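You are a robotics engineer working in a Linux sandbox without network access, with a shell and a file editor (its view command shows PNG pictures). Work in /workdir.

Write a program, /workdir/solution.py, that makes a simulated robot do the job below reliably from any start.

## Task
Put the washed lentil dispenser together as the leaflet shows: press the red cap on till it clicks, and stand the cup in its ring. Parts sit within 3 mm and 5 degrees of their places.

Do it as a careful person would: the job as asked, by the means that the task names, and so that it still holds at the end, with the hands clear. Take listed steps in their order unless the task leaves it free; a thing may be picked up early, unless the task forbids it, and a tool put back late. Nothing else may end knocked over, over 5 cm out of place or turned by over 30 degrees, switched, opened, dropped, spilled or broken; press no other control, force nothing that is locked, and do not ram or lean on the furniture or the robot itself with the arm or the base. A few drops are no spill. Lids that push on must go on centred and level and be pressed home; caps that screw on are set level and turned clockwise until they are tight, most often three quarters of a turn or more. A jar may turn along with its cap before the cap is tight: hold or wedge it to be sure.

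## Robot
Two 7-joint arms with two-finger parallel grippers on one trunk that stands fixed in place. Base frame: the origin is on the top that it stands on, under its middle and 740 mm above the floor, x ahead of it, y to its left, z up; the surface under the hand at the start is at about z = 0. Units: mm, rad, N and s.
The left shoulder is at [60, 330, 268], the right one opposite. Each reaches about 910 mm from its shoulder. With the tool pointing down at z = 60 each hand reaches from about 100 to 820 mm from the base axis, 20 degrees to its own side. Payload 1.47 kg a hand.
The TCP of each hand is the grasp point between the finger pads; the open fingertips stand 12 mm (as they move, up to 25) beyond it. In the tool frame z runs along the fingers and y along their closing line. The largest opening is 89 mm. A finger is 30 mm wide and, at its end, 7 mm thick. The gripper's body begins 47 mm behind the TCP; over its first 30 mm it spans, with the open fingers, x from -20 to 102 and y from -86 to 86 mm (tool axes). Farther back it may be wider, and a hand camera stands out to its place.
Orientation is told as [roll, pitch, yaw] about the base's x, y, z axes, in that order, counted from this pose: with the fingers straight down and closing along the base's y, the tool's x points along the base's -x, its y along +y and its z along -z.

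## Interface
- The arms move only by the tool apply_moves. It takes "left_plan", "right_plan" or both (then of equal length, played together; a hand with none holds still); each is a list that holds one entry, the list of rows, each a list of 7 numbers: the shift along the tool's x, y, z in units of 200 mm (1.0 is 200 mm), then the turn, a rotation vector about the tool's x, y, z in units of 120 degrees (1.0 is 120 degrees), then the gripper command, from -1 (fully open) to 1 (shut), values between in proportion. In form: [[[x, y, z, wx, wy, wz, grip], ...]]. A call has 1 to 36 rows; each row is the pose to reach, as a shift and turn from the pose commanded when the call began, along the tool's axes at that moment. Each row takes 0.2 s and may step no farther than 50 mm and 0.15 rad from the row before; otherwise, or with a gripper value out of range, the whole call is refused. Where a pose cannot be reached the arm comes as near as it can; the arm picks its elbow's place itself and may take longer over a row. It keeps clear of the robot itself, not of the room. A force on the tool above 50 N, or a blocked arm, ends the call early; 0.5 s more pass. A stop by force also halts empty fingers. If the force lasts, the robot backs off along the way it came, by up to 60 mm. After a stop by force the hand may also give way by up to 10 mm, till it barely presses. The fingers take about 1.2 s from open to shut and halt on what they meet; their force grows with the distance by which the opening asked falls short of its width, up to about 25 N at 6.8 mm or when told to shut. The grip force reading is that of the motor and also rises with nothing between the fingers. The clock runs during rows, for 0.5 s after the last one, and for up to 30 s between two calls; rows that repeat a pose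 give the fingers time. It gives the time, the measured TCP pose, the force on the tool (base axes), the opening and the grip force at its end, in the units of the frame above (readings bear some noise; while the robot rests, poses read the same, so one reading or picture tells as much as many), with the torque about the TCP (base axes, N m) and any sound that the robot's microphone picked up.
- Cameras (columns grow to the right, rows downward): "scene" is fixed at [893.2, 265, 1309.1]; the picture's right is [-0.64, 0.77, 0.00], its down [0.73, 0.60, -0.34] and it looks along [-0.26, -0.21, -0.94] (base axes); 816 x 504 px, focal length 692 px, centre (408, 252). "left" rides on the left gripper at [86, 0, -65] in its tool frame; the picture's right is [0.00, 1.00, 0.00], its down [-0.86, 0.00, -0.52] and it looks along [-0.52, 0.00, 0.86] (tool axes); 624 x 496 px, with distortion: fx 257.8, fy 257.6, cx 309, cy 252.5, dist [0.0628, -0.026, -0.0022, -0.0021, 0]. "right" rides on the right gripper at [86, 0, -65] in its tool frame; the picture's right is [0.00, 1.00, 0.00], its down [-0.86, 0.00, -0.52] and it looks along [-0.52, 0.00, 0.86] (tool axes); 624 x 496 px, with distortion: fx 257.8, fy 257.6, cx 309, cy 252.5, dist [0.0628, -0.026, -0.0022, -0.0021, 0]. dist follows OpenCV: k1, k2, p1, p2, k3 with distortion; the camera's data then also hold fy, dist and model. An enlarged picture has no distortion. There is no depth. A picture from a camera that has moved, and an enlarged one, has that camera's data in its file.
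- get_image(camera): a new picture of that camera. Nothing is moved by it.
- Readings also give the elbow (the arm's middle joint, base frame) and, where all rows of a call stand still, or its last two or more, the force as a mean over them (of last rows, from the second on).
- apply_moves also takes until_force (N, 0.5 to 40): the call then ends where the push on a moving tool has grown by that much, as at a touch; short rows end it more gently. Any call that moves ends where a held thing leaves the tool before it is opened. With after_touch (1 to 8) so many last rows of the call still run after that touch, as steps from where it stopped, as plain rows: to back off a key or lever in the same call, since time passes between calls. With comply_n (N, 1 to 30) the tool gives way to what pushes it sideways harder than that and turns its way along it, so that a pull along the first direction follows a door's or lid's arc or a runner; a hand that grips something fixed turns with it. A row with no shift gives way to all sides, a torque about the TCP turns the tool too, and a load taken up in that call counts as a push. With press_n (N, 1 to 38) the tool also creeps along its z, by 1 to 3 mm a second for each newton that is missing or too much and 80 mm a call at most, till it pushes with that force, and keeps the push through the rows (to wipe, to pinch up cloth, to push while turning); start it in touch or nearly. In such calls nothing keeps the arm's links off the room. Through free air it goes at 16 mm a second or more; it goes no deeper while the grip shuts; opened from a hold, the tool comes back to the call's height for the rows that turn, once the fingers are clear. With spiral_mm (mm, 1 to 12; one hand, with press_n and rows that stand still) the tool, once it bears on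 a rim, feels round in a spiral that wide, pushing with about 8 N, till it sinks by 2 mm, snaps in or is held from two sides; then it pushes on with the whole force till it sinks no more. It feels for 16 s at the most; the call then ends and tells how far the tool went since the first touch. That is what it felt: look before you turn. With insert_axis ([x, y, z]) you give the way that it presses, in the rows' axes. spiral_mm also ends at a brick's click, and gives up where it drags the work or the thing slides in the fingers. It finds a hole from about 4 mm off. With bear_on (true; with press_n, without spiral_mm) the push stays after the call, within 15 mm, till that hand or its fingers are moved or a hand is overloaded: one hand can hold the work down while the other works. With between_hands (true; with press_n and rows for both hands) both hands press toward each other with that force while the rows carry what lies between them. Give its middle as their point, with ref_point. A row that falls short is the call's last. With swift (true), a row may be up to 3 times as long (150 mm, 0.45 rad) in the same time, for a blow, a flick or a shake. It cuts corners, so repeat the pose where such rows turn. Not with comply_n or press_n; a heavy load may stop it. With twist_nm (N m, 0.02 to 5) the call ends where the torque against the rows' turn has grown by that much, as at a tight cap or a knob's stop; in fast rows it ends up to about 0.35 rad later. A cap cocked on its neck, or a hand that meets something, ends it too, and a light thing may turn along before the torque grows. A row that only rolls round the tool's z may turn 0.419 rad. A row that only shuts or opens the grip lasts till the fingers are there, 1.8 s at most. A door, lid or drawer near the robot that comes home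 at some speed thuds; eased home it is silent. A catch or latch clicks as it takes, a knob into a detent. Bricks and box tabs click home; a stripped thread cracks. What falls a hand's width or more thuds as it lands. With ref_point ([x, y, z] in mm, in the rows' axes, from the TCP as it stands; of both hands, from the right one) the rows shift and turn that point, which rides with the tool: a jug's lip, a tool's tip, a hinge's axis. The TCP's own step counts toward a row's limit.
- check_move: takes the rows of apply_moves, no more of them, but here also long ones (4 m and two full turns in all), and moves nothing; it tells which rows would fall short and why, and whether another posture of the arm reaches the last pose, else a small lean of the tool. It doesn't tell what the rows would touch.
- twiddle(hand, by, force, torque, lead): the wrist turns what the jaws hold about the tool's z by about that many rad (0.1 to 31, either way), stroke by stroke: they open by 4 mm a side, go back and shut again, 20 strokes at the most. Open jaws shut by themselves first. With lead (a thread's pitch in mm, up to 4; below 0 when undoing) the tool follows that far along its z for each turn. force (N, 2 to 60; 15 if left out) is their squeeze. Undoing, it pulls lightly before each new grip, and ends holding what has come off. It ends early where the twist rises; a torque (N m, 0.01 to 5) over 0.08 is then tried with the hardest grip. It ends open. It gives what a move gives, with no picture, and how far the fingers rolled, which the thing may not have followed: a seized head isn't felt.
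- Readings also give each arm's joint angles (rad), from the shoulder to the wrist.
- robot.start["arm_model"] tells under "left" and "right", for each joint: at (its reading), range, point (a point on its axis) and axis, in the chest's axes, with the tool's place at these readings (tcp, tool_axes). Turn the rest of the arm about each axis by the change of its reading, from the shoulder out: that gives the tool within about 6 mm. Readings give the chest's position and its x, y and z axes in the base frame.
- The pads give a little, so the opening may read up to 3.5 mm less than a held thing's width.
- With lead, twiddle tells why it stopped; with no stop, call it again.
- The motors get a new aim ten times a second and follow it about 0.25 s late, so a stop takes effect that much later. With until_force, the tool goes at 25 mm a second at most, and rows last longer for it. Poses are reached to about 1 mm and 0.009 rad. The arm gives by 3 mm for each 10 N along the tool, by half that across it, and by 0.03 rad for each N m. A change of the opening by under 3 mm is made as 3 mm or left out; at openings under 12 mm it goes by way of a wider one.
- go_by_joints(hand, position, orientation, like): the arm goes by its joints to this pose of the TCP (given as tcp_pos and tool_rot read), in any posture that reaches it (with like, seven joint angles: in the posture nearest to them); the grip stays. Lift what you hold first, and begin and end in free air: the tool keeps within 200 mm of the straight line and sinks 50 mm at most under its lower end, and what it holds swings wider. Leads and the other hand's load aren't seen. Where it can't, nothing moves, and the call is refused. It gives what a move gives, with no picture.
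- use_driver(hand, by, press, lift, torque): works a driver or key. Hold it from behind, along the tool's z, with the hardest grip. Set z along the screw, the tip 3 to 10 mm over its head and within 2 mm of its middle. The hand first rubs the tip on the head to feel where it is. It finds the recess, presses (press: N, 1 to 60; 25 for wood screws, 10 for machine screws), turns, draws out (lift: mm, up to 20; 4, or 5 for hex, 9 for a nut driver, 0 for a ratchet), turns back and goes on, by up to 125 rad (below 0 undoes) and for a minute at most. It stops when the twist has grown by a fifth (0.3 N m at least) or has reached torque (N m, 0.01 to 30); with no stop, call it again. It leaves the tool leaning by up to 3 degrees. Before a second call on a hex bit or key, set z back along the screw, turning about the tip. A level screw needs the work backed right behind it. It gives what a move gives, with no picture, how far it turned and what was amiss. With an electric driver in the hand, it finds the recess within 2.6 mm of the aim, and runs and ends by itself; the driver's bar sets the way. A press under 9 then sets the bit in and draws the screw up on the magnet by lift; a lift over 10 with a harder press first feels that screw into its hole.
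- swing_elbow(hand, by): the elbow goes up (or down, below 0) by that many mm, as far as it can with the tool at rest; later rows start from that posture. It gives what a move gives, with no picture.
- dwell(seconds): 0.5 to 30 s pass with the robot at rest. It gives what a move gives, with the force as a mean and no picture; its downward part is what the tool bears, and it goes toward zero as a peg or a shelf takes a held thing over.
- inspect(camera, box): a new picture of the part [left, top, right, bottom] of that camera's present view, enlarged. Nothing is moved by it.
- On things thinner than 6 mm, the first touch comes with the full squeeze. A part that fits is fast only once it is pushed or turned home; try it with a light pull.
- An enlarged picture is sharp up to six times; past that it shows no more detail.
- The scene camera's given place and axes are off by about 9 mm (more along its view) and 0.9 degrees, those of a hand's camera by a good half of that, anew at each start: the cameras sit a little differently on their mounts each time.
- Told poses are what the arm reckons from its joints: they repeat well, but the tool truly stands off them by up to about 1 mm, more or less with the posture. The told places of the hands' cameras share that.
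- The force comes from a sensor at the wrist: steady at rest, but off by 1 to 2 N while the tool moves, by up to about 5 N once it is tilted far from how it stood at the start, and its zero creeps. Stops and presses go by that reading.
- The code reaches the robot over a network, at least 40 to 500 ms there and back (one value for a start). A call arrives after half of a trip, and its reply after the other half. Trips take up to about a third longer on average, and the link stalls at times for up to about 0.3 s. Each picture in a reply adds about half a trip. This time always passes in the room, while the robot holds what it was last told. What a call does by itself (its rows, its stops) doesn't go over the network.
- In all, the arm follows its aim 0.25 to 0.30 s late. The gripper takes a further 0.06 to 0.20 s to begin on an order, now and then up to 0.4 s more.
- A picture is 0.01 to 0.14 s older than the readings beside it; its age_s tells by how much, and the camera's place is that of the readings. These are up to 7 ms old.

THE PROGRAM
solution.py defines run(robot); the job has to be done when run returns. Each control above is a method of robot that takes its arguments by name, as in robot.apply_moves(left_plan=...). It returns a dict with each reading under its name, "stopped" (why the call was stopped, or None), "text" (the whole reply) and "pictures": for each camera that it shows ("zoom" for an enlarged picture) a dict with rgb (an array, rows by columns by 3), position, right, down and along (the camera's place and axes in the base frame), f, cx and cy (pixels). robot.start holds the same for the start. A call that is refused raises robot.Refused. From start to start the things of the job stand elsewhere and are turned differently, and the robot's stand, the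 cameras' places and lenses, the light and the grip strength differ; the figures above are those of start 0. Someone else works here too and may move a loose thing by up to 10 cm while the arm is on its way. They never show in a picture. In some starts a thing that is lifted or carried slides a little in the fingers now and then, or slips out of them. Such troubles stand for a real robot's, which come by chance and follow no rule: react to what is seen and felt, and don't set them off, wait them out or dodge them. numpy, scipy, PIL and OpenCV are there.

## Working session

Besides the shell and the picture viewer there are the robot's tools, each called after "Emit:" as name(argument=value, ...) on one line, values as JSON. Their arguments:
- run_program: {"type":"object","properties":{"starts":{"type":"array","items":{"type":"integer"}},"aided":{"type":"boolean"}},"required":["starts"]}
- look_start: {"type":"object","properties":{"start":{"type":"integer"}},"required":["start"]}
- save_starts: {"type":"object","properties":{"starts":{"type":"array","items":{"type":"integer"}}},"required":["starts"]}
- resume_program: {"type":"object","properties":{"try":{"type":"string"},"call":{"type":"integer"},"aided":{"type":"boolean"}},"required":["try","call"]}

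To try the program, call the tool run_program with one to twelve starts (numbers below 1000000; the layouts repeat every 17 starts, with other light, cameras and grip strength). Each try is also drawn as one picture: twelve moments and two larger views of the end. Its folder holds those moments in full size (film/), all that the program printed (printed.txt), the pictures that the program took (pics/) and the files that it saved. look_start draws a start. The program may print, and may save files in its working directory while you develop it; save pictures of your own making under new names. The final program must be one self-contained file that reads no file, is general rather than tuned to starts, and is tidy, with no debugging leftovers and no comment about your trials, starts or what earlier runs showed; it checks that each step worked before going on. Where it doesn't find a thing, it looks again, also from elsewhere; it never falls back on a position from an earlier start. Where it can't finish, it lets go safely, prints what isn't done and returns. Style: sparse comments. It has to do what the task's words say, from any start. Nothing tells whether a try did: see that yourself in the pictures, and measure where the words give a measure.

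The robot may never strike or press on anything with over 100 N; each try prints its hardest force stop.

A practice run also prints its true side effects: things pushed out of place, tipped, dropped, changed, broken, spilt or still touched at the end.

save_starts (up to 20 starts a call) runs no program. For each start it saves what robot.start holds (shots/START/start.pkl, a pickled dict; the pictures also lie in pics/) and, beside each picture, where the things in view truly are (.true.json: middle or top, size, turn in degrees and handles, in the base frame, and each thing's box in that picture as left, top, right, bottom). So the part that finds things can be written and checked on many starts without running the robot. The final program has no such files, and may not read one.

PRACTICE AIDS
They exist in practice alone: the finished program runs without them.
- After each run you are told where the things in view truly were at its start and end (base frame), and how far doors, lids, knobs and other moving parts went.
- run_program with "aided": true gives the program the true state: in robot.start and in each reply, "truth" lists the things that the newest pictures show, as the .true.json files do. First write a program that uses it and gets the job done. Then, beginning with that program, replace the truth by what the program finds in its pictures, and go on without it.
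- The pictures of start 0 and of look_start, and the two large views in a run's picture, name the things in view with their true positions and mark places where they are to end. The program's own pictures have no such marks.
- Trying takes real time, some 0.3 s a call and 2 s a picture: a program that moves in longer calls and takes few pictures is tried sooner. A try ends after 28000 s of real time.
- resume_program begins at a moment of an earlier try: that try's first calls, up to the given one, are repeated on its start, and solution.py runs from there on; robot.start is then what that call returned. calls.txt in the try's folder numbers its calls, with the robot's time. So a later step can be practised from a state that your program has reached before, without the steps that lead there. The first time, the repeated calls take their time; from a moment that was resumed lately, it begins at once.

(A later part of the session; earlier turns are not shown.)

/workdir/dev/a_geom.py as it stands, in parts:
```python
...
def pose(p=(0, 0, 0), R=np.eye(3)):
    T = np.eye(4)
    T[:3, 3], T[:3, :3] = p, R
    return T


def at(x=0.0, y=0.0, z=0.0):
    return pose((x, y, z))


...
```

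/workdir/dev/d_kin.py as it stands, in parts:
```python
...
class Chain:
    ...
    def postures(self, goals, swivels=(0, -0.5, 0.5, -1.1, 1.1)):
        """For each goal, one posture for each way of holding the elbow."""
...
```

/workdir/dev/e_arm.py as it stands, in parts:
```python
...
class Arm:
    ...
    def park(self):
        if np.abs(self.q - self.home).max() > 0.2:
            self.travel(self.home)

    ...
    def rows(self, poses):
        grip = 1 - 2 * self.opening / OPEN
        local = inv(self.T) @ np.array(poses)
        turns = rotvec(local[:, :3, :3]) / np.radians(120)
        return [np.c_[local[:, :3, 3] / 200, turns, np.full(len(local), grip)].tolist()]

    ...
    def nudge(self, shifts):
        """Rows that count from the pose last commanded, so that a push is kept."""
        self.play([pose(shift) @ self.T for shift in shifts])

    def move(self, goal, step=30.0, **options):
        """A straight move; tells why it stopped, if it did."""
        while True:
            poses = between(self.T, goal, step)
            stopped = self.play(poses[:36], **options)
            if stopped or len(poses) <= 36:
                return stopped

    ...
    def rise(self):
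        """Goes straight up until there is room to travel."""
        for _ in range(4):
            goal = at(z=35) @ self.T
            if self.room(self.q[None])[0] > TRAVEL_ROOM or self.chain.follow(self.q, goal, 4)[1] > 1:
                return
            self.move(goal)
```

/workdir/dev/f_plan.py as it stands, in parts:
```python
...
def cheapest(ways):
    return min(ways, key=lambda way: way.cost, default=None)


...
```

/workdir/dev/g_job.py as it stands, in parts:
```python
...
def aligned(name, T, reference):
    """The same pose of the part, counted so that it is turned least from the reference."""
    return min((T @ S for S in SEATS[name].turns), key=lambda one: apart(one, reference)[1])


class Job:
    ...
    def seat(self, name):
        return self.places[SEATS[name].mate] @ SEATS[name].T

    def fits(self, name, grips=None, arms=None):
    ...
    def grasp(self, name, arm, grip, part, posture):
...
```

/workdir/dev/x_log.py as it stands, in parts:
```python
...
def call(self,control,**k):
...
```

```bash
cd /workdir; cat dev/x_log.py dev/lg dev/build.py dev/mont.py; sed -n '274,282p' runs/025_start10/calls.txt | cut -c1-200; ls runs/025_start10 | head -30
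```

```text
# ======== development logging
import pickle, time, traceback, os, sys
np.set_printoptions(suppress=True,precision=1,linewidth=170)
NAMES={'stand':'dispenser stand','tray':'drip tray','housing':'wheel housing','wheel':'paddle wheel','axle':'knob axle','cap':'axle cap','hopper':'lentil hopper','sieve':'stone sieve','lid':'hopper lid','cup':'portion cup','leaflet':'dispenser leaflet','left board':'wheel board','right board':'hopper board','basket':'clothes basket'}
_L=dict(n=0,pic=0,truth={},clock=0,t0=time.process_time(),job=None)
_f=open('log.txt','w');_sees=open('sees.pkl','wb')
def log(*a): _print('%d'%_L['n'],*a,file=_f,flush=True)
_print=print
def say(*a): log('PRINT',*a);_print(*a)
def _v(v): return ','.join('%g'%(round(float(x),1)+0) for x in v)
def _d(A,B):
    d=difference(A,B);return '%s|%s'%(_v(d[:3]),_v(np.degrees(d[3:])))
_call=Link.call
def call(self,control,**k):
    try: r=_call(self,control,**k)
    except Setback as e: log('REFUSED',e);raise
    _L['n']+=1;_L['clock']=r.get('clock',_L['clock'])
    for t in r.get('truth',[]) or []: _L['truth'][t['name']]=t
    if control=='apply_moves':
        o={a:b for a,b in k.items() if 'plan' not in a}
        for s in('left','right'):
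            if s+'_plan' in k and (o or r['stopped'] or not np.any(np.abs(np.array(k[s+'_plan'][0])[:,:6])>1e-6)) and len(k)-len(o)==1:
                log('  move',s,len(k[s+'_plan'][0]),o,'->',_v(r[s+'_tcp_pos']),'F',_v(r[s+'_wrist_force']),'gap',r[s+'_finger_gap'],r['stopped'] or '')
    if any(w in r['text'] for w in('ound','click','thud')): log('  TEXT',[l for l in r['text'].split('\n') if any(w in l for w in('ound','click','thud'))])
    if r['stopped'] and 'as much as was asked' not in r['stopped']: log('  STOP',control,r['stopped'])
    return r
Link.call=call
_look=Arm.look
def look(self,points):
    v=_look(self,points);v.n=_L['n'];v.pic=self.link.reading['pictures']['zoom'];return v
Arm.look=look
def _truth(n,T):
    t=_L['truth'].get(NAMES[n])
    if not t or T is None: return ''
    return 'err %s y %.1f/%d t %.1f/%d'%(_v(apply(T,SHAPES[n].centre)-t['centre']),heading(T[:3,0]),t['yaw'],angle(T[:3,2],Z),t['tilt'])
def _overlay(v,n,T,tag):
    if not hasattr(v,'im'): v.im=np.ascontiguousarray((v.rgb[...,::-1]*255).astype(np.uint8))
    P,D,ok=SHAPES[n].outline(apply(inv(T),v.eye));P=apply(T,P)
    for u in v.project(P[ok&v.shows(P)]): cv2.circle(v.im,tuple(int(q) for q in u*8),8,(255,0,255) if tag else (0,255,255),-1,cv2.LINE_AA,3)
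    cv2.imwrite('o%04d.jpg'%v.n,v.im,[cv2.IMWRITE_JPEG_QUALITY,85])
_fit=fit
def fit(name,guess,views,covers,*a):
    m=_fit(name,guess,views,covers,*a)
    if sys._getframe(1).f_code.co_name=='see':
        j=_L['job'];held=any(x.held==name for x in j.arms)
        log('see',name,'held' if held else '','q %.2f seen %.2f'%(m.quality,m.seen),'d',_d(guess,m.T),_truth(name,m.T))
        _overlay(views[-1],name,m.T,held);v=views[-1]
        pickle.dump(dict(n=v.n,name=name,T=m.T,q=m.quality,held=held,covers=covers,told=v.told,cam=v.T,f=v.f,mid=v.middle,hand=v.hand,truth=_L['truth'].get(NAMES[name]),fitted=list(j.fitted)),_sees);_sees.flush()
    return m
_bm=best_match
def best_match(name,spot,views,covers,upset=False):
    m=_bm(name,spot,views,covers,upset);log('match',name,spot,'upset' if upset else '',len(views),'q %.2f seen %.2f'%(m.quality,m.seen),_truth(name,m.T));return m
def _wrap(cls,name,show):
    f=getattr(cls,name)
    def g(self,*a,**k):
        try: r=f(self,*a,**k)
        except Setback as e: log(name,'SETBACK',e);raise
        show(self,r,*a);return r
    setattr(cls,name,g)
def _way(w): return w and '%s cost %.1f grip %s z %s lean %.0f'%(w.arm.side,w.cost,w.grip.T[:3,3],w.grip.T[:3,2],angle(w.tools[1][:3,2],-Z))
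_wrap(Eyes,'calibrate',lambda s,r,arm:log('calibrated',arm.side,_d(np.eye(4),arm.correction),_truth('stand',s.places['stand'])))
_wrap(Job,'plan',lambda s,r,name:log('PLAN',name,_way(r[0]),'DOWN',r[1] and r[1].part[:3,3]))
def _save(s,r,*a):
    j=_L['job'];pickle.dump(dict(places=dict(j.places),fitted=list(j.fitted),cor=[x.correction for x in j.arms],open=[x.opening for x in j.arms],held=[(x.held,x.hold,x.pinch and tuple(x.pinch)) for x in j.arms]),open('state%04d.pkl'%_L['n'],'wb'));log('STATE',j.fitted,a)
_wrap(Eyes,'survey',_save);_wrap(Job,'do',_save)
_init=Job.__init__
def init(self,robot):
    if robot.start['clock']>1:
        robot.start['pictures']={s:robot.get_image(camera=s)['pictures'][s] for s in('left','right')}
    _init(self,robot);_L['job']=self
    if os.path.exists('/workdir/dev/resume.pkl') and robot.start['clock']>1:
        d=pickle.load(open('/workdir/dev/resume.pkl','rb'));self.places.update(d['places']);self.fitted+=d['fitted']
        for x,c,o,h in zip(self.arms,d['cor'],d['open'],d['held']): x.correction,x.opening=c,o;x.held,x.hold,x.pinch=h[0],h[1],h[2] and Grip(*h[2])
        self.eyes.survey=lambda:None
Job.__init__=init
_run=run
def run(robot):
    globals()['print']=say
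    try: _run(robot)
    except Exception: log(traceback.format_exc());_print(traceback.format_exc().strip().split('\n')[-1][-200:])
    log('END');_print('calls',_L['n'],'clock',_L['clock'],'cpu %.0f'%(time.process_time()-_L['t0']))
#!/bin/bash
# lg RUN FROM TO [pattern]
awk -v a=$2 -v b=$3 '$1+0>=a && $1+0<=b' /workdir/runs/$1/log.txt | grep -E "${4:-.}" | grep -v '^[0-9]* match' | cut -c1-${W:-150}
import sys,os
D='/workdir/dev/'
mods=['a_geom','b_models','c_view','c_vision','d_kin','d_grips','e_arm','f_plan','g_eyes','g_job']+sys.argv[1:]
open('/workdir/solution.py','w').write(''.join(open(D+m+'.py').read() for m in mods if os.path.exists(D+m+'.py')))
import sys
from PIL import Image, ImageDraw
def mont(files,out,cols=2,scale=1.0):
    ims=[Image.open(f).convert('RGB') for f in files]
    w=int(max(i.width for i in ims)*scale);h=int(max(i.height for i in ims)*scale)
    rows=(len(ims)+cols-1)//cols
    M=Image.new('RGB',(w*cols,h*rows))
    for k,i in enumerate(ims):
        i=i.resize((int(i.width*scale),int(i.height*scale)),Image.LANCZOS)
        ImageDraw.Draw(i).text((3,3),files[k][-40:],fill=(255,255,0))
        M.paste(i,((k%cols)*w,(k//cols)*h))
    M.save(out)
if __name__=='__main__':
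    mont(sys.argv[4:],sys.argv[1],int(sys.argv[2]),float(sys.argv[3]))
274 401.5 s go_by_joints
275 402.7 s dwell
276 402.9 s inspect
277 403.3 s inspect
278 405.7 s dwell
279 425.8 s apply_moves
280 429.0 s go_by_joints
281 432.2 s go_by_joints
282 433.5 s dwell
calls.txt
film
film.png
log.txt
o0004.jpg
o0007.jpg
o0010.jpg
o0016.jpg
o0021.jpg
o0024.jpg
o0025.jpg
o0028.jpg
o0031.jpg
o0036.jpg
o0041.jpg
o0060.jpg
o0061.jpg
o0067.jpg
o0070.jpg
o0073.jpg
o0079.jpg
o0084.jpg
o0092.jpg
o0100.jpg
o0101.jpg
o0104.jpg
o0107.jpg
o0112.jpg
o0117.jpg
o0149.jpg
```

Emit:
resume_program(try="025_start10", call=278, aided=true)

```text
start 10: the program ran to its end; ended at 1207 s after 469 calls; force stops 0; side effects: none; picture: runs/026_start10/film.png
truly, at the start (base frame, mm): dispenser stand middle [471.0, 48.0, 52.0], turned 19.0 degrees; drip tray middle [653.0, -345.0, 20.0], turned -162.0 degrees; wheel housing middle [455.0, 240.0, 49.0], turned 90.0 degrees; paddle wheel middle [456.0, 340.0, 39.0], turned 0.0 degrees; knob axle middle [540.0, 318.0, 28.0], turned 92.0 degrees; lentil hopper middle [368.0, -327.0, 52.0], turned 24.0 degrees; stone sieve middle [569.0, -185.0, 20.0], turned 163.0 degrees; hopper lid middle [637.0, -25.0, 15.0], turned 167.0 degrees; portion cup middle [663.0, 139.0, 24.0], turned 7.0 degrees; axle cap middle [584.0, 231.0, 20.0], turned -179.0 degrees; dispenser leaflet middle [194.0, -13.0, 133.0], turned 90.0 degrees; wheel board middle [525.0, 320.0, 20.0], turned 90.0 degrees; hopper board middle [532.0, -260.0, 5.0], turned 93.0 degrees
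truly, at the end (base frame, mm): dispenser stand middle [471.0, 48.0, 52.0], turned 19.0 degrees; drip tray middle [475.0, 39.0, 25.0], turned 18.0 degrees; wheel housing middle [470.0, 50.0, 129.0], turned 19.0 degrees; paddle wheel middle [470.0, 51.0, 137.0], turned 110.0 degrees; knob axle middle [475.0, 52.0, 136.0], turned 111.0 degrees; lentil hopper middle [368.0, -327.0, 52.0], turned 24.0 degrees; stone sieve middle [569.0, -185.0, 20.0], turned 163.0 degrees; hopper lid middle [637.0, -25.0, 15.0], turned 167.0 degrees; portion cup middle [663.0, 139.0, 24.0], turned 7.0 degrees; axle cap middle [434.0, 38.0, 136.0], turned 111.0 degrees; dispenser leaflet middle [194.0, -13.0, 133.0], turned 90.0 degrees; wheel board middle [522.0, 320.0, 20.0], turned 91.0 degrees; hopper board middle [532.0, -260.0, 5.0], turned 93.0 degrees
cap: the cap did not click
cap: the cap did not click
cap: the cap did not click
cap: the cap did not click
cap: the cap did not click
cap: the cap did not click
cap: the cap did not click
cap: the cap did not click
<run_path>.Setback: the cap could not be fitted
calls 467 clock 1206.7 cpu 149
```

```bash
cd /workdir; W=140 dev/lg 026_start10 0 135 | cut -c1-140 | head -130
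```

```text
0 PLAN cap left cost 4.3 grip [-17.5   0.   22.7] z [ 0.  0. -1.] lean 0 DOWN None
1   move left 1 {} -> 512.8,0.8,256.8 F 1,0.2,-0.3 gap 36.3 
5 see cap  q 0.75 seen 0.72 d -3.6,1.6,2|-0.2,0,1.5 err 0.1,-0.8,-0.3 y 91.0/-179 t 0.6/90
8 see cap  q 0.78 seen 0.73 d 0.3,0.1,0.3|0.2,0,0.1 err 0.4,-0.7,0 y 91.2/-179 t 0.4/90
11 see cap  q 0.81 seen 0.76 d -0.1,0.1,-0.1|0,0,0 err 0.3,-0.6,-0.1 y 91.2/-179 t 0.5/90
15   move left 12 {'until_force': 6} -> 583.9,223.2,42.6 F 0.6,0.1,0.1 gap 36.3 
17 see cap  q 0.81 seen 0.80 d 0,0,-0.1|0.1,0,0 err 0.3,-0.6,-0.2 y 91.2/-179 t 0.3/90
18   move left 1 {} -> 583.9,223.2,42.8 F 0.6,-0.2,0.2 gap 22.0 
22 see cap held q 0.83 seen 0.61 d 0.5,0.6,0.2|0.4,0,0.3 err 0.3,0,0 y 91.5/-171 t 0.0/90
25   move right 1 {} -> 349.9,-339.6,397.9 F 0,0.5,0.3 gap 0.0 
30 see axle  q 0.72 seen 0.24 d 0.2,0.5,-0.3|0,0,0 err 0.1,-0.2,-0.7 y 18.4/-75 t 0.2/90
38 see cap held q 0.82 seen 0.63 d -1.1,0.2,0.4|0.1,-0.3,0 err -0.1,-0.7,0.5 y 18.6/111 t 15.6/91
39 see stand  q 0.43 seen 0.30 d 0.5,-0.2,0.3|0,-0.1,0.1 err 1.1,-1.5,-0.3 y 18.6/19 t 0.1/0
42 see cap held q 0.81 seen 0.60 d -0.1,-0.2,0|0,0,0.1 err -0.3,-1.1,0.4 y 18.8/110 t 15.3/90
42 see housing  q 0.80 seen 0.15 d 0.6,0.2,0.3|0,0,-0.4 err 1.3,-0.8,-0.5 y 18.2/19 t 0.7/0
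45 see cap held q 0.80 seen 0.62 d 0.5,0.2,-0.2|-0.1,0.5,-0.1 err 0.6,-0.3,-0.2 y 17.6/109 t 15.3/90
45 see housing  q 0.72 seen 0.13 d 0.8,0,0.3|0,0.2,-0.5 err 2.3,-0.8,-0.2 y 17.7/19 t 0.5/0
50 see cap held q 0.79 seen 0.60 d -0.1,-0.3,-0.1|0,0.1,-0.1 err 0.3,-0.7,-0.2 y 17.6/110 t 14.9/91
50 see housing  q 0.75 seen 0.13 d -0.3,-0.1,0|0,0.1,-0.2 err 2.1,-0.9,-0.2 y 17.5/19 t 0.4/0
55 see cap held q 0.79 seen 0.60 d -0.1,0,0.1|0,0,0 err 0.6,-0.6,0.7 y 17.6/110 t 15.0/91
55 see housing  q 0.74 seen 0.14 d -0.3,-0.1,0.1|0,0.1,0 err 1.8,-1,-0.1 y 17.6/19 t 0.3/0
59 poke -9 [-9.   0.5  0.8] 0.19120309847911793
60 poke -6 [-5.6 -0.   1.5] -0.16052900481772284
61 sq [ 0.5 -0.3 -0.1] [0. 0. 0.] -0.3 -0.0
62 sq [ 2.  -0.2 -0.4] [0. 0. 0.] -0.1 -0.2
63 sq [3.6 0.  0.3] [0. 0. 0.] 0.2 -0.2
64 sq [4.2 0.3 0. ] [0.2 0.2 0.2] 2.0 2.0
65 sq [ 4.4 -0.  -0.6] [-0.5 -0.9  0.7] 4.8 4.8
66 sq [0.  0.  0.2] [ 0.9  0.9 -0.9] 0.6 1.2
66 entered cap [-1.  -0.1  1.3]
67   move left 1 {} -> 425.7,40.6,159.2 F 0.7,-0.4,0.3 gap 36.0 
70   move left 1 {} -> 416.8,62.4,241.4 F 0.2,-0.1,-0.2 gap 0.0 
73 see cap  q 0.66 seen 0.71 d -0.7,-0.1,-1|0,0.1,0.1 err -0.1,-0.8,0.9 y 18.1/114 t 15.8/91
79 sq [0.2 0.  0. ] [-0.3 -0.6  0.5] 6.1 4.8
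80 sq [-0.1 -0.1  0.1] [-1.1 -0.5  0.9] 6.9 6.8
81 sq [ 0.2 -0.3  0.6] [-1.4 -0.7  0.1] 9.0 9.0
82 sq [ 0.3 -0.7  0.1] [-1.7 -0.5  0.3] 11.7 11.1
83 sq [ 0.1 -0.3 -0.2] [-1.8 -0.5  1. ] 14.1 14.1
84 sq [ 0.2 -0.4  0.2] [-1.9 -0.9  0.1] 17.1 16.7
85 sq [ 0.  -0.3 -0.3] [-2.2 -0.7  1.3] 18.0 19.2
86 sq [ 0.3  0.3 -0.2] [-2.2 -0.7  0.4] 20.9 21.3
87 sq [ 0.6 -0.2  0.1] [-2.1 -0.3  0.1] 24.0 23.2
88 sq [ 0.4 -0.1 -0.2] [-2.2 -0.6  0.4] 25.5 25.2
89 sq [ 0.1 -0.4 -0.4] [-2.1 -0.5  1.6] 28.5 28.7
90 sq [ 0.4 -0.1  0.1] [-2.  -0.9  0.5] 30.8 31.3
91 sq [ 0.3 -0.5  0. ] [-2.  -0.4  0.4] 33.3 33.1
92 sq [ 0.5 -0.2  0.1] [-2.  -0.7  0.3] 34.9 35.6
93 sq [ 0.5 -0.2  0.1] [-2.1 -0.8  0.3] 36.7 36.6
94 sq [-0.1 -0.5 -0.1] [-0.   1.3 -0.4] 33.0 32.9
95 sq [-0.   1.3 -0.2] [ 0.1  1.  -0.4] 28.2 27.9
96 sq [ 0.1  0.8 -0.2] [ 0.4  1.5 -0.5] 22.8 22.3
97 sq [-0.1  0.6 -0.3] [ 0.4  1.6 -0.5] 18.0 17.8
98 sq [0.2 0.3 0.9] [ 0.6  1.7 -1. ] 13.6 13.4
99 sq [ 0.1 -0.  -0.1] [ 0.6  1.6 -0.7] 9.3 9.0
100 sq [-0.1  0.4 -0.3] [ 0.7  0.7 -1.6] 4.6 5.0
101 sq [-0.5  0.6 -0.4] [ 0.5  0.7 -3.5] 0.5 0.6
103   move right 4 {'until_force': 12} -> 555.7,70.6,155.8 F -0.1,0.8,0.3 gap 0.0 
105   move left 3 {'until_force': 12} -> 394.7,31.1,156.9 F 0.3,-0.4,0.9 gap 0.0 
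106 PRINT cap: the cap did not click
116 see axle  q 0.75 seen 0.27 d 0.7,0.7,-0.7|0,0,0 err -0.9,-0.6,-0.2 y 18.5/109 t 0.2/90
124 see cap  q 0.73 seen 0.71 d 1.7,1.9,0.1|0,0.1,0.1 err 0.6,1.1,1.1 y 18.2/110 t 15.8/90
130 sq [-0.2  0.2 -0.7] [-0.6  0.3  0.4] 5.8 4.1
131 sq [-0.2  0.7 -0.8] [-0.9  0.9  0.7] 7.9 6.5
132 sq [-0.3  0.9 -0.6] [-0.9  0.5  0.7] 8.7 8.2
133 sq [-0.1 -0.6 -0.4] [-0.7  0.2  0.5] 10.6 10.1
134 sq [-0.2  0.3 -0.6] [-1.   0.7  0.6] 13.6 13.4
135 sq [-0.1  0.3  0.2] [-0.8  0.4  0.2] 15.0 15.1
  File "solution.py", line 1810, in run
    try: _run(robot)
         ~~~~^^^^^^^
  File "solution.py", line 1727, in run
    job.do(name)
    ~~~~~~^^^^^^
  File "solution.py", line 1787, in g
    try: r=f(self,*a,**k)
           ~^^^^^^^^^^^^^
  File "solution.py", line 1720, in do
    raise Setback(f"the {name} could not be fitted")
<run_path>.Setback: the cap could not be fitted
```

View /workdir/runs/026_start10/film.png

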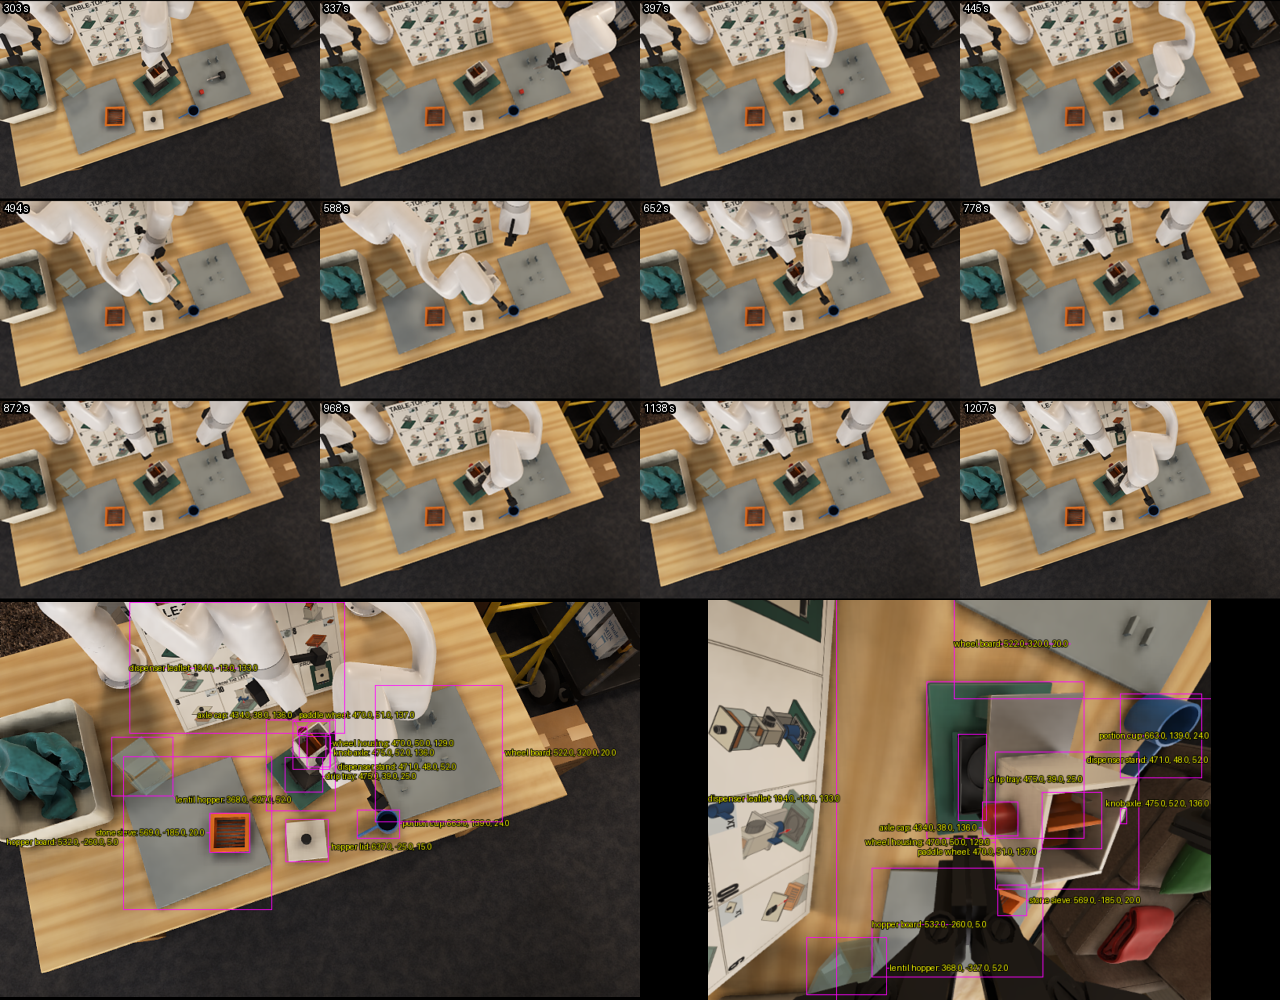

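```bash
cd /workdir; grep -c TEXT runs/026_start10/log.txt; grep -h "TEXT" runs/*/log.txt | cut -d' ' -f2- | sort | uniq -c; ls runs/026_start10 | head -60 | tr '\n' ' '; ls view pics | head -60 | tr '\n' ' '; cat dev/x_exp.py; python dev/mont.py view/m.png 2 1 runs/026_start10/o0055.jpg runs/026_start10/o0073.jpg runs/026_start10/o0124.jpg runs/026_start10/o0116.jpg
```

```text
0
      1   TEXT ['heard: thud']
calls.txt film film.png log.txt o0005.jpg o0008.jpg o0011.jpg o0017.jpg o0022.jpg o0030.jpg o0038.jpg o0039.jpg o0042.jpg o0045.jpg o0050.jpg o0055.jpg o0073.jpg o0116.jpg o0124.jpg o0169.jpg o0177.jpg o0221.jpg o0229.jpg o0272.jpg o0280.jpg o0321.jpg o0329.jpg o0374.jpg o0382.jpg o0424.jpg o0432.jpg pics printed.txt sees.pkl solution.py pics:  view: m.png m2.png m3.png 
def run(robot):
    job=Job(robot);arm=job.arms[1];arm.opening=0
    seat,S,arm.hold,F0=pickle.load(open('/workdir/runs/020_start10/exp.pkl','rb'))
    B=seat[:3,:3].T
    def F(): return B@np.array(job.link.call('dwell',seconds=.5)[arm.side+'_wrist_force'])
    def show(t): print(t,(inv(seat)@arm.T@arm.hold)[:3,3],F()-F0)
    def rel(Ts):
        P=pose((arm.T@arm.hold)[:3,3],seat[:3,:3])
        arm.play([P@T@inv(P)@arm.T for T in Ts])
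    show('s')
    rel([at(-2,0,1)]*2);show('up')
    for k in range(6):
        rel([at(-1.2*t/12,1.0*np.sin(t*np.pi/6),1.5*np.sin(t*np.pi/3)) for t in range(1,13)]);show(k)
    rel([at(1.5)]*2);show('back')
```

View /workdir/view/m.png

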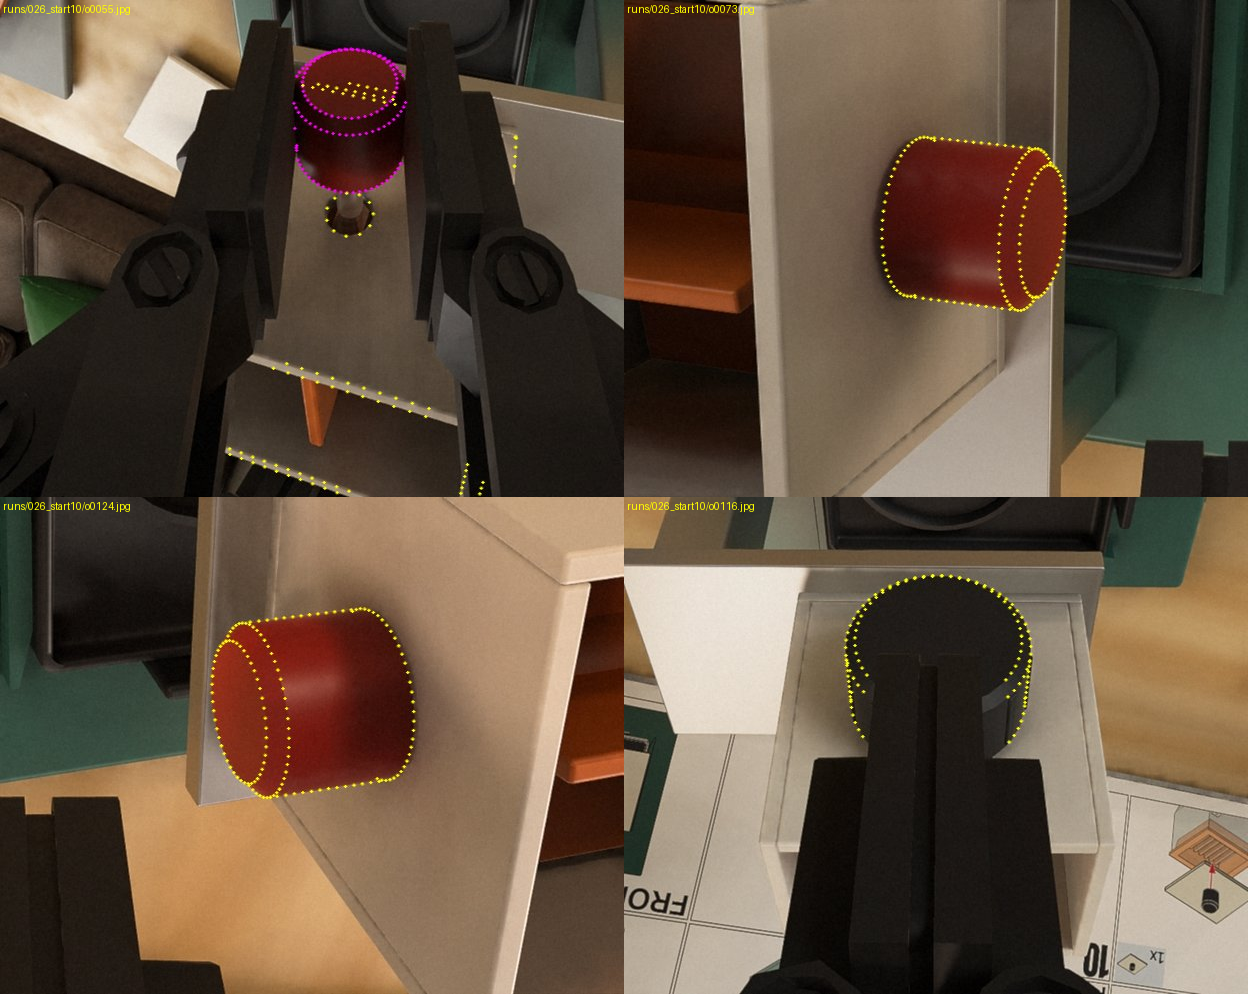

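```bash
cd /workdir; cat > dev/x_exp.py <<'E'

def run(robot):
    job=Job(robot);arm=job.arms[1];back=job.arms[0];back.opening=0;arm.opening=0
    axis=job.seat('cap')[:3,0]
    r=job.link.call('dwell',seconds=.5)
    print(r['text']);print([k for k in r])
    F={a:a.force for a in job.arms};T0={a:a.T for a in job.arms}
    seen=set()
    def show(t,r):
        print(t,*['%.1f %.1f |'%((a.T-T0[a])[:3,3]@axis,(F[a]-a.force)@axis) for a in (arm,back)],[l for l in r['text'].split('\n') if not l.startswith(('left_','right_','clock','chest'))][:3])
    for k in range(14):
        r=job.link.call('apply_moves',left_plan=arm.rows([pose(axis*1.5)@arm.T]*3),right_plan=back.rows([pose(-axis*(0.7 if k>3 else 0))@back.T]*3));show(k,r)
        if (F[arm]-arm.force)@axis>14: break
    r=job.link.call('get_image',camera='scene')
    for t in r['truth']:
        if t['name'] in('axle cap','knob axle','wheel housing'): print(t)
    for k in range(14):
        r=job.link.call('apply_moves',left_plan=arm.rows([pose(-axis*1.5)@arm.T]*3),right_plan=back.rows([pose(axis*0.7)@back.T]*3));show(-k,r)
    r=job.link.call('get_image',camera='left')
    for t in r['truth']:
        if t['name'] in('axle cap','knob axle','wheel housing'): print(t)
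E
python dev/build.py x_log x_exp; sed -n '338,342p' runs/026_start10/calls.txt
```

```text
338 494.7 s apply_moves
339 497.2 s apply_moves
340 498.8 s apply_moves
341 500.2 s apply_moves
342 501.5 s apply_moves
```

Emit:
resume_program(try="026_start10", call=340, aided=true)

```text
start 10: the program ran to its end; ended at 535 s after 29 calls; force stops 0; side effects: disp cap is still touched; disp housing is still touched; picture: runs/027_start10/film.png
truly, at the start (base frame, mm): dispenser stand middle [471.0, 48.0, 52.0], turned 19.0 degrees; drip tray middle [653.0, -345.0, 20.0], turned -162.0 degrees; wheel housing middle [455.0, 240.0, 49.0], turned 90.0 degrees; paddle wheel middle [456.0, 340.0, 39.0], turned 0.0 degrees; knob axle middle [540.0, 318.0, 28.0], turned 92.0 degrees; lentil hopper middle [368.0, -327.0, 52.0], turned 24.0 degrees; stone sieve middle [569.0, -185.0, 20.0], turned 163.0 degrees; hopper lid middle [637.0, -25.0, 15.0], turned 167.0 degrees; portion cup middle [663.0, 139.0, 24.0], turned 7.0 degrees; axle cap middle [584.0, 231.0, 20.0], turned -179.0 degrees; dispenser leaflet middle [194.0, -13.0, 133.0], turned 90.0 degrees; wheel board middle [525.0, 320.0, 20.0], turned 90.0 degrees; hopper board middle [532.0, -260.0, 5.0], turned 93.0 degrees
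truly, at the end (base frame, mm): dispenser stand middle [471.0, 47.0, 52.0], turned 18.0 degrees; drip tray middle [474.0, 39.0, 25.0], turned 18.0 degrees; wheel housing middle [466.0, 49.0, 133.0], turned 18.0 degrees; paddle wheel middle [465.0, 49.0, 141.0], turned 136.0 degrees; knob axle middle [470.0, 51.0, 142.0], turned 135.0 degrees; lentil hopper middle [368.0, -327.0, 52.0], turned 24.0 degrees; stone sieve middle [569.0, -185.0, 20.0], turned 163.0 degrees; hopper lid middle [637.0, -25.0, 15.0], turned 167.0 degrees; portion cup middle [663.0, 139.0, 24.0], turned 7.0 degrees; axle cap middle [430.0, 37.0, 139.0], turned 123.0 degrees; dispenser leaflet middle [194.0, -13.0, 133.0], turned 90.0 degrees; wheel board middle [522.0, 320.0, 20.0], turned 91.0 degrees; hopper board middle [532.0, -260.0, 5.0], turned 93.0 degrees
2 | 0.4 -8.2 | ["left joints allow a turn about the tool's z of: [0.524, -5.411]", "right joints allow a turn about the tool's z of: [3.142, -3.665]"]
-2 6.5 7.0 | -0.2 -7.0 | ["left joints allow a turn about the tool's z of: [0.524, -5.411]", "right joints allow a turn about the tool's z of: [3.142, -3.665]"]
-3 6.5 5.6 | 0.0 -5.5 | ["left joints allow a turn about the tool's z of: [0.524, -5.411]", "right joints allow a turn about the tool's z of: [3.142, -3.665]"]
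-4 6.1 3.5 | -0.3 -3.7 | ["left joints allow a turn about the tool's z of: [0.524, -5.411]", "right joints allow a turn about the tool's z of: [3.142, -3.665]"]
-5 5.0 1.1 | -0.8 -1.2 | ["left joints allow a turn about the tool's z of: [0.524, -5.411]", "right joints allow a turn about the tool's z of: [3.142, -3.665]"]
-6 4.4 -0.2 | 0.2 0.0 | ["left joints allow a turn about the tool's z of: [0.524, -5.411]", "right joints allow a turn about the tool's z of: [3.142, -3.665]"]
-7 3.3 -1.9 | 0.1 -0.2 | ["left joints allow a turn about the tool's z of: [0.524, -5.411]", "right joints allow a turn about the tool's z of: [3.142, -3.665]"]
-8 2.9 -3.1 | 1.7 -0.2 | ["left joints allow a turn about the tool's z of: [0.524, -5.411]", "right joints allow a turn about the tool's z of: [3.142, -3.665]"]
-9 2.4 -4.4 | 1.7 -0.2 | ["left joints allow a turn about the tool's z of: [0.524, -5.411]", "right joints allow a turn about the tool's z of: [3.142, -3.665]"]
-10 1.5 -5.4 | 3.2 -0.2 | ["left joints allow a turn about the tool's z of: [0.524, -5.411]", "right joints allow a turn about the tool's z of: [3.142, -3.665]"]
-11 0.7 -8.8 | 3.8 -0.1 | ["left joints allow a turn about the tool's z of: [0.524, -5.411]", "right joints allow a turn about the tool's z of: [3.142, -3.665]"]
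-12 0.5 -9.4 | 4.3 0.1 | ["left joints allow a turn about the tool's z of: [0.524, -5.411]", "right joints allow a turn about the tool's z of: [3.142, -3.665]"]
-13 -0.6 -10.2 | 5.2 -0.1 | ["left joints allow a turn about the tool's z of: [0.524, -5.411]", "right joints allow a turn about the tool's z of: [3.142, -3.665]"]
{'name': 'wheel housing', 'centre': [466.0, 49.0, 133.0], 'size': [54.0, 70.0, 80.0], 'yaw': 18.0, 'tilt': 7, 'foot_top_z': [90.0, 176.0]}
{'name': 'knob axle', 'centre': [470.0, 51.0, 142.0], 'size': [38.0, 38.0, 88.0], 'yaw': 135.0, 'tilt': 95, 'foot_top_z': [117.0, 167.0]}
{'name': 'axle cap', 'centre': [430.0, 37.0, 139.0], 'size': [22.0, 22.0, 18.0], 'yaw': 123.0, 'tilt': 94, 'foot_top_z': [124.0, 153.0]}
```

```bash
cd /workdir; cut -c1-330 runs/027_start10/printed.txt | sed 's/\["left joints allow.*//' | head -64
```

```text
clock: 500.9
left_tcp_pos: [421.2, 39.2, 159.7]
left_tool_rot: [-0.267, -0.012, 0.302]
left_wrist_force: [0.4, -0.3, 0.1]
left_mean force: [0.45, -0.24, -0.06]
left_torque: [0.05, 0.06, -0.01]
left_finger_gap: 22.0
left_gripper_force: 28.3
left_joint angles: [0.658, -0.061, -0.024, 2.393, 0.26, 0.6, -2.407]
left_elbow: [87.9, 310.0, 563.9]
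right_tcp_pos: [539.3, 64.7, 154.3]
right_tool_rot: [-0.356, -0.194, -2.747]
right_wrist_force: [-0.3, 0.6, 0.3]
right_mean force: [-0.17, 0.66, 0.33]
right_torque: [-0.14, -0.02, 0.02]
right_finger_gap: 0.0
right_gripper_force: 22.7
right_joint angles: [0.529, 0.688, 0.037, 1.299, 0.374, 1.306, 0.072]
right_elbow: [255.0, -214.0, 460.8]
chest position: [-0.0, 0.1, 268.1]
chest axes: [[1.0, 0.0, 0.0], [0.0, 1.0, 0.0], [0.0, 0.0, 1.0]]
['stopped', 'text', 'clock', 'left_tcp_pos', 'left_tool_rot', 'left_wrist_force', 'left_mean force', 'left_torque', 'left_finger_gap', 'left_gripper_force', 'left_joint angles', 'left_elbow', 'right_tcp_pos', 'right_tool_rot', 'right_wrist_force', 'right_mean force', 'right_torque', 'right_finger_gap', 'right_gripper_force', 'ri
0 1.7 -0.1 | 0.0 -0.1 | 
1 2.5 0.1 | 0.0 -0.1 | 
2 3.9 0.2 | 0.0 -0.2 | 
3 4.6 1.9 | 0.1 -2.2 | 
4 5.4 4.9 | 0.1 -4.5 | 
5 5.8 6.8 | 0.5 -6.8 | 
6 6.1 8.2 | 0.6 -8.0 | 
7 7.0 9.4 | 0.5 -8.0 | 
8 7.2 12.5 | 0.4 -9.6 | 
9 7.3 14.6 | 0.3 -11.2 | 
{'name': 'wheel housing', 'centre': [471.0, 50.0, 129.0], 'size': [54.0, 70.0, 80.0], 'yaw': 18.0, 'tilt': 0, 'foot_top_z': [89.0, 169.0]}
{'name': 'knob axle', 'centre': [478.0, 51.0, 137.0], 'size': [38.0, 38.0, 88.0], 'yaw': 116.0, 'tilt': 91, 'foot_top_z': [114.0, 160.0]}
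{'name': 'axle cap', 'centre': [437.0, 38.0, 136.0], 'size': [22.0, 22.0, 18.0], 'yaw': 111.0, 'tilt': 91, 'foot_top_z': [123.0, 150.0]}
0 7.3 13.9 | 0.4 -9.7 | 
-1 7.3 9.2 | 0.4 -8.2 | 
-2 6.5 7.0 | -0.2 -7.0 | 
-3 6.5 5.6 | 0.0 -5.5 | 
-4 6.1 3.5 | -0.3 -3.7 | 
-5 5.0 1.1 | -0.8 -1.2 | 
-6 4.4 -0.2 | 0.2 0.0 | 
-7 3.3 -1.9 | 0.1 -0.2 | 
-8 2.9 -3.1 | 1.7 -0.2 | 
-9 2.4 -4.4 | 1.7 -0.2 | 
-10 1.5 -5.4 | 3.2 -0.2 | 
-11 0.7 -8.8 | 3.8 -0.1 | 
-12 0.5 -9.4 | 4.3 0.1 | 
-13 -0.6 -10.2 | 5.2 -0.1 | 
{'name': 'wheel housing', 'centre': [466.0, 49.0, 133.0], 'size': [54.0, 70.0, 80.0], 'yaw': 18.0, 'tilt': 7, 'foot_top_z': [90.0, 176.0]}
{'name': 'knob axle', 'centre': [470.0, 51.0, 142.0], 'size': [38.0, 38.0, 88.0], 'yaw': 135.0, 'tilt': 95, 'foot_top_z': [117.0, 167.0]}
{'name': 'axle cap', 'centre': [430.0, 37.0, 139.0], 'size': [22.0, 22.0, 18.0], 'yaw': 123.0, 'tilt': 94, 'foot_top_z': [124.0, 153.0]}
```

```bash
cd /workdir; cat > dev/x_exp.py <<'E'

def run(robot):
    job=Job(robot)
    for a in job.arms: a.opening=a.gap
    job.places['cap']=job.seat('cap');axis=job.seat('cap')[:3,0]
    def tr():
        r=job.link.call('get_image',camera='scene');r=job.link.call('get_image',camera=arm.side)
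        c={t['name']:np.array(t['centre']) for t in r['truth']}
        print([(n,(c[n]-c['wheel housing'])@axis) for n in('axle cap','knob axle') if n in c and 'wheel housing' in c],[t['tilt'] for t in r['truth'] if t['name']=='wheel housing'])
    l,r=job.arms[1],job.arms[0]
    r.move(pose(axis*15)@r.T,5)
    for a in job.arms: a.move(at(z=40)@a.T,10);a.rise()
    job.fitted.remove('axle')
    way=cheapest(job.fits('axle'));arm=way.arm;arm.other.park()
    job.grasp('axle',arm,way.grip,aligned('axle',job.places['axle'],job.seat('axle')@way.part),way.postures[-1])
    tr();F=arm.force;T0=arm.T
    for k in range(6):
        arm.nudge([axis*2]*3);print('%.1f %.1f'%((arm.T-T0)[:3,3]@axis,(arm.force-F)@axis))
    tr()
E
python dev/build.py x_log x_exp; W=120 dev/lg 026_start10 130 160 | sed -n '1p;8,16p'
```

```text
130 sq [-0.2  0.2 -0.7] [-0.6  0.3  0.4] 5.8 4.1
137 sq [ 0.1  0.4 -0.7] [-1.   0.6  0.6] 19.8 18.8
138 sq [ 0.4  0.4 -0.4] [-0.8  0.6  0.5] 23.7 21.4
139 sq [ 0.3 -0.2 -0.1] [-1.1  0.6  0.5] 23.6 24.2
140 sq [ 0.6  0.2 -0.2] [-0.7  0.4  0.3] 26.6 24.5
141 sq [ 0.3  0.3 -0.6] [-1.   0.3  0.5] 28.2 27.1
142 sq [ 0.3 -0.2 -0.3] [-1.1  0.6  0.4] 29.7 29.7
143 sq [0.6 0.3 0.5] [-0.8  0.6  0.2] 32.1 31.6
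144 sq [ 0.4  0.6 -0.5] [-1.2  0.6  0.6] 35.2 33.9
145 sq [ 0.3  0.3 -0.6] [-1.   0.5  0.5] 35.9 35.2
```

Emit:
resume_program(try="026_start10", call=385, aided=true)

```text
start 10: the program crashed; ended at 567 s after 5 calls; force stops 0; side effects: none; picture: runs/028_start10/film.png
truly, at the start (base frame, mm): dispenser stand middle [471.0, 48.0, 52.0], turned 19.0 degrees; drip tray middle [653.0, -345.0, 20.0], turned -162.0 degrees; wheel housing middle [455.0, 240.0, 49.0], turned 90.0 degrees; paddle wheel middle [456.0, 340.0, 39.0], turned 0.0 degrees; knob axle middle [540.0, 318.0, 28.0], turned 92.0 degrees; lentil hopper middle [368.0, -327.0, 52.0], turned 24.0 degrees; stone sieve middle [569.0, -185.0, 20.0], turned 163.0 degrees; hopper lid middle [637.0, -25.0, 15.0], turned 167.0 degrees; portion cup middle [663.0, 139.0, 24.0], turned 7.0 degrees; axle cap middle [584.0, 231.0, 20.0], turned -179.0 degrees; dispenser leaflet middle [194.0, -13.0, 133.0], turned 90.0 degrees; wheel board middle [525.0, 320.0, 20.0], turned 90.0 degrees; hopper board middle [532.0, -260.0, 5.0], turned 93.0 degrees
truly, at the end (base frame, mm): dispenser stand middle [471.0, 48.0, 52.0], turned 19.0 degrees; drip tray middle [475.0, 39.0, 25.0], turned 18.0 degrees; wheel housing middle [471.0, 50.0, 129.0], turned 19.0 degrees; paddle wheel middle [471.0, 50.0, 137.0], turned 109.0 degrees; knob axle middle [477.0, 52.0, 136.0], turned 109.0 degrees; lentil hopper middle [368.0, -327.0, 52.0], turned 24.0 degrees; stone sieve middle [569.0, -185.0, 20.0], turned 163.0 degrees; hopper lid middle [637.0, -25.0, 15.0], turned 167.0 degrees; portion cup middle [663.0, 139.0, 24.0], turned 7.0 degrees; axle cap middle [436.0, 38.0, 136.0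], turned 110.0 degrees; dispenser leaflet middle [194.0, -13.0, 133.0], turned 90.0 degrees; wheel board middle [522.0, 320.0, 20.0], turned 91.0 degrees; hopper board middle [532.0, -260.0, 5.0], turned 93.0 degrees
Traceback (most recent call last):
  File "solution.py", line 1826, in run
    way=cheapest(job.fits('axle'));arm=way.arm;arm.other.park()
                                       ^^^^^^^
AttributeError: 'NoneType' object has no attribute 'arm'
```

Emit:
resume_program(try="026_start10", call=349, aided=true)

```text
start 10: the program crashed; ended at 517 s after 5 calls; force stops 0; side effects: none; picture: runs/029_start10/film.png
truly, at the start (base frame, mm): dispenser stand middle [471.0, 48.0, 52.0], turned 19.0 degrees; drip tray middle [653.0, -345.0, 20.0], turned -162.0 degrees; wheel housing middle [455.0, 240.0, 49.0], turned 90.0 degrees; paddle wheel middle [456.0, 340.0, 39.0], turned 0.0 degrees; knob axle middle [540.0, 318.0, 28.0], turned 92.0 degrees; lentil hopper middle [368.0, -327.0, 52.0], turned 24.0 degrees; stone sieve middle [569.0, -185.0, 20.0], turned 163.0 degrees; hopper lid middle [637.0, -25.0, 15.0], turned 167.0 degrees; portion cup middle [663.0, 139.0, 24.0], turned 7.0 degrees; axle cap middle [584.0, 231.0, 20.0], turned -179.0 degrees; dispenser leaflet middle [194.0, -13.0, 133.0], turned 90.0 degrees; wheel board middle [525.0, 320.0, 20.0], turned 90.0 degrees; hopper board middle [532.0, -260.0, 5.0], turned 93.0 degrees
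truly, at the end (base frame, mm): dispenser stand middle [471.0, 48.0, 52.0], turned 19.0 degrees; drip tray middle [475.0, 39.0, 25.0], turned 18.0 degrees; wheel housing middle [470.0, 50.0, 129.0], turned 19.0 degrees; paddle wheel middle [470.0, 50.0, 137.0], turned 109.0 degrees; knob axle middle [476.0, 52.0, 136.0], turned 109.0 degrees; lentil hopper middle [368.0, -327.0, 52.0], turned 24.0 degrees; stone sieve middle [569.0, -185.0, 20.0], turned 163.0 degrees; hopper lid middle [637.0, -25.0, 15.0], turned 167.0 degrees; portion cup middle [663.0, 139.0, 24.0], turned 7.0 degrees; axle cap middle [435.0, 38.0, 136.0], turned 114.0 degrees; dispenser leaflet middle [194.0, -13.0, 133.0], turned 90.0 degrees; wheel board middle [522.0, 320.0, 20.0], turned 91.0 degrees; hopper board middle [532.0, -260.0, 5.0], turned 93.0 degrees
Traceback (most recent call last):
  File "solution.py", line 1826, in run
    way=cheapest(job.fits('axle'));arm=way.arm;arm.other.park()
                                       ^^^^^^^
AttributeError: 'NoneType' object has no attribute 'arm'
```

```bash
cd /workdir; sed -i "s/job.places\['cap'\]=job.seat('cap');/job.places.pop('cap');/" dev/x_exp.py; python dev/build.py x_log x_exp
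```

```text
(no output)
```

Emit:
resume_program(try="026_start10", call=349, aided=true)

```text
start 10: the program ran to its end; ended at 557 s after 35 calls; force stops 0; side effects: disp axle is still touched; picture: runs/030_start10/film.png
truly, at the start (base frame, mm): dispenser stand middle [471.0, 48.0, 52.0], turned 19.0 degrees; drip tray middle [653.0, -345.0, 20.0], turned -162.0 degrees; wheel housing middle [455.0, 240.0, 49.0], turned 90.0 degrees; paddle wheel middle [456.0, 340.0, 39.0], turned 0.0 degrees; knob axle middle [540.0, 318.0, 28.0], turned 92.0 degrees; lentil hopper middle [368.0, -327.0, 52.0], turned 24.0 degrees; stone sieve middle [569.0, -185.0, 20.0], turned 163.0 degrees; hopper lid middle [637.0, -25.0, 15.0], turned 167.0 degrees; portion cup middle [663.0, 139.0, 24.0], turned 7.0 degrees; axle cap middle [584.0, 231.0, 20.0], turned -179.0 degrees; dispenser leaflet middle [194.0, -13.0, 133.0], turned 90.0 degrees; wheel board middle [525.0, 320.0, 20.0], turned 90.0 degrees; hopper board middle [532.0, -260.0, 5.0], turned 93.0 degrees
truly, at the end (base frame, mm): dispenser stand middle [471.0, 48.0, 52.0], turned 19.0 degrees; drip tray middle [475.0, 39.0, 25.0], turned 18.0 degrees; wheel housing middle [470.0, 50.0, 129.0], turned 19.0 degrees; paddle wheel middle [470.0, 51.0, 137.0], turned 110.0 degrees; knob axle middle [487.0, 56.0, 137.0], turned 110.0 degrees; lentil hopper middle [368.0, -327.0, 52.0], turned 24.0 degrees; stone sieve middle [569.0, -185.0, 20.0], turned 163.0 degrees; hopper lid middle [637.0, -25.0, 15.0], turned 167.0 degrees; portion cup middle [663.0, 139.0, 24.0], turned 7.0 degrees; axle cap middle [330.0, 40.0, 11.0], turned 128.0 degrees; wheel board middle [522.0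, 320.0, 20.0], turned 91.0 degrees; dispenser leaflet middle [194.0, -13.0, 133.0], turned 90.0 degrees; hopper board middle [532.0, -260.0, 5.0], turned 93.0 degrees; teal t-shirt middle [287.0, -554.0, 40.0], its own corners (two of the hem, then the upper outer ends) [[226.0, -580.0, 5.0], [277.0, -533.0, 5.0], [394.0, -566.0, 5.0], [311.0, -594.0, 5.0]], the middle of its top edge [303.0, -573.0, 83.0], 17% lying open; clothes basket middle [305.0, -542.0, 45.0], turned 90.0 degrees
[('axle cap', np.float64(-36.93064190856101)), ('knob axle', np.float64(6.3906604173900154))] [0]
1.4 -0.2
3.7 -0.1
6.2 -0.1
7.6 -0.2
10.1 -0.0
11.6 -0.2
[('axle cap', np.float64(-137.08574884544657)), ('knob axle', np.float64(18.100093005360115))] [0]
```

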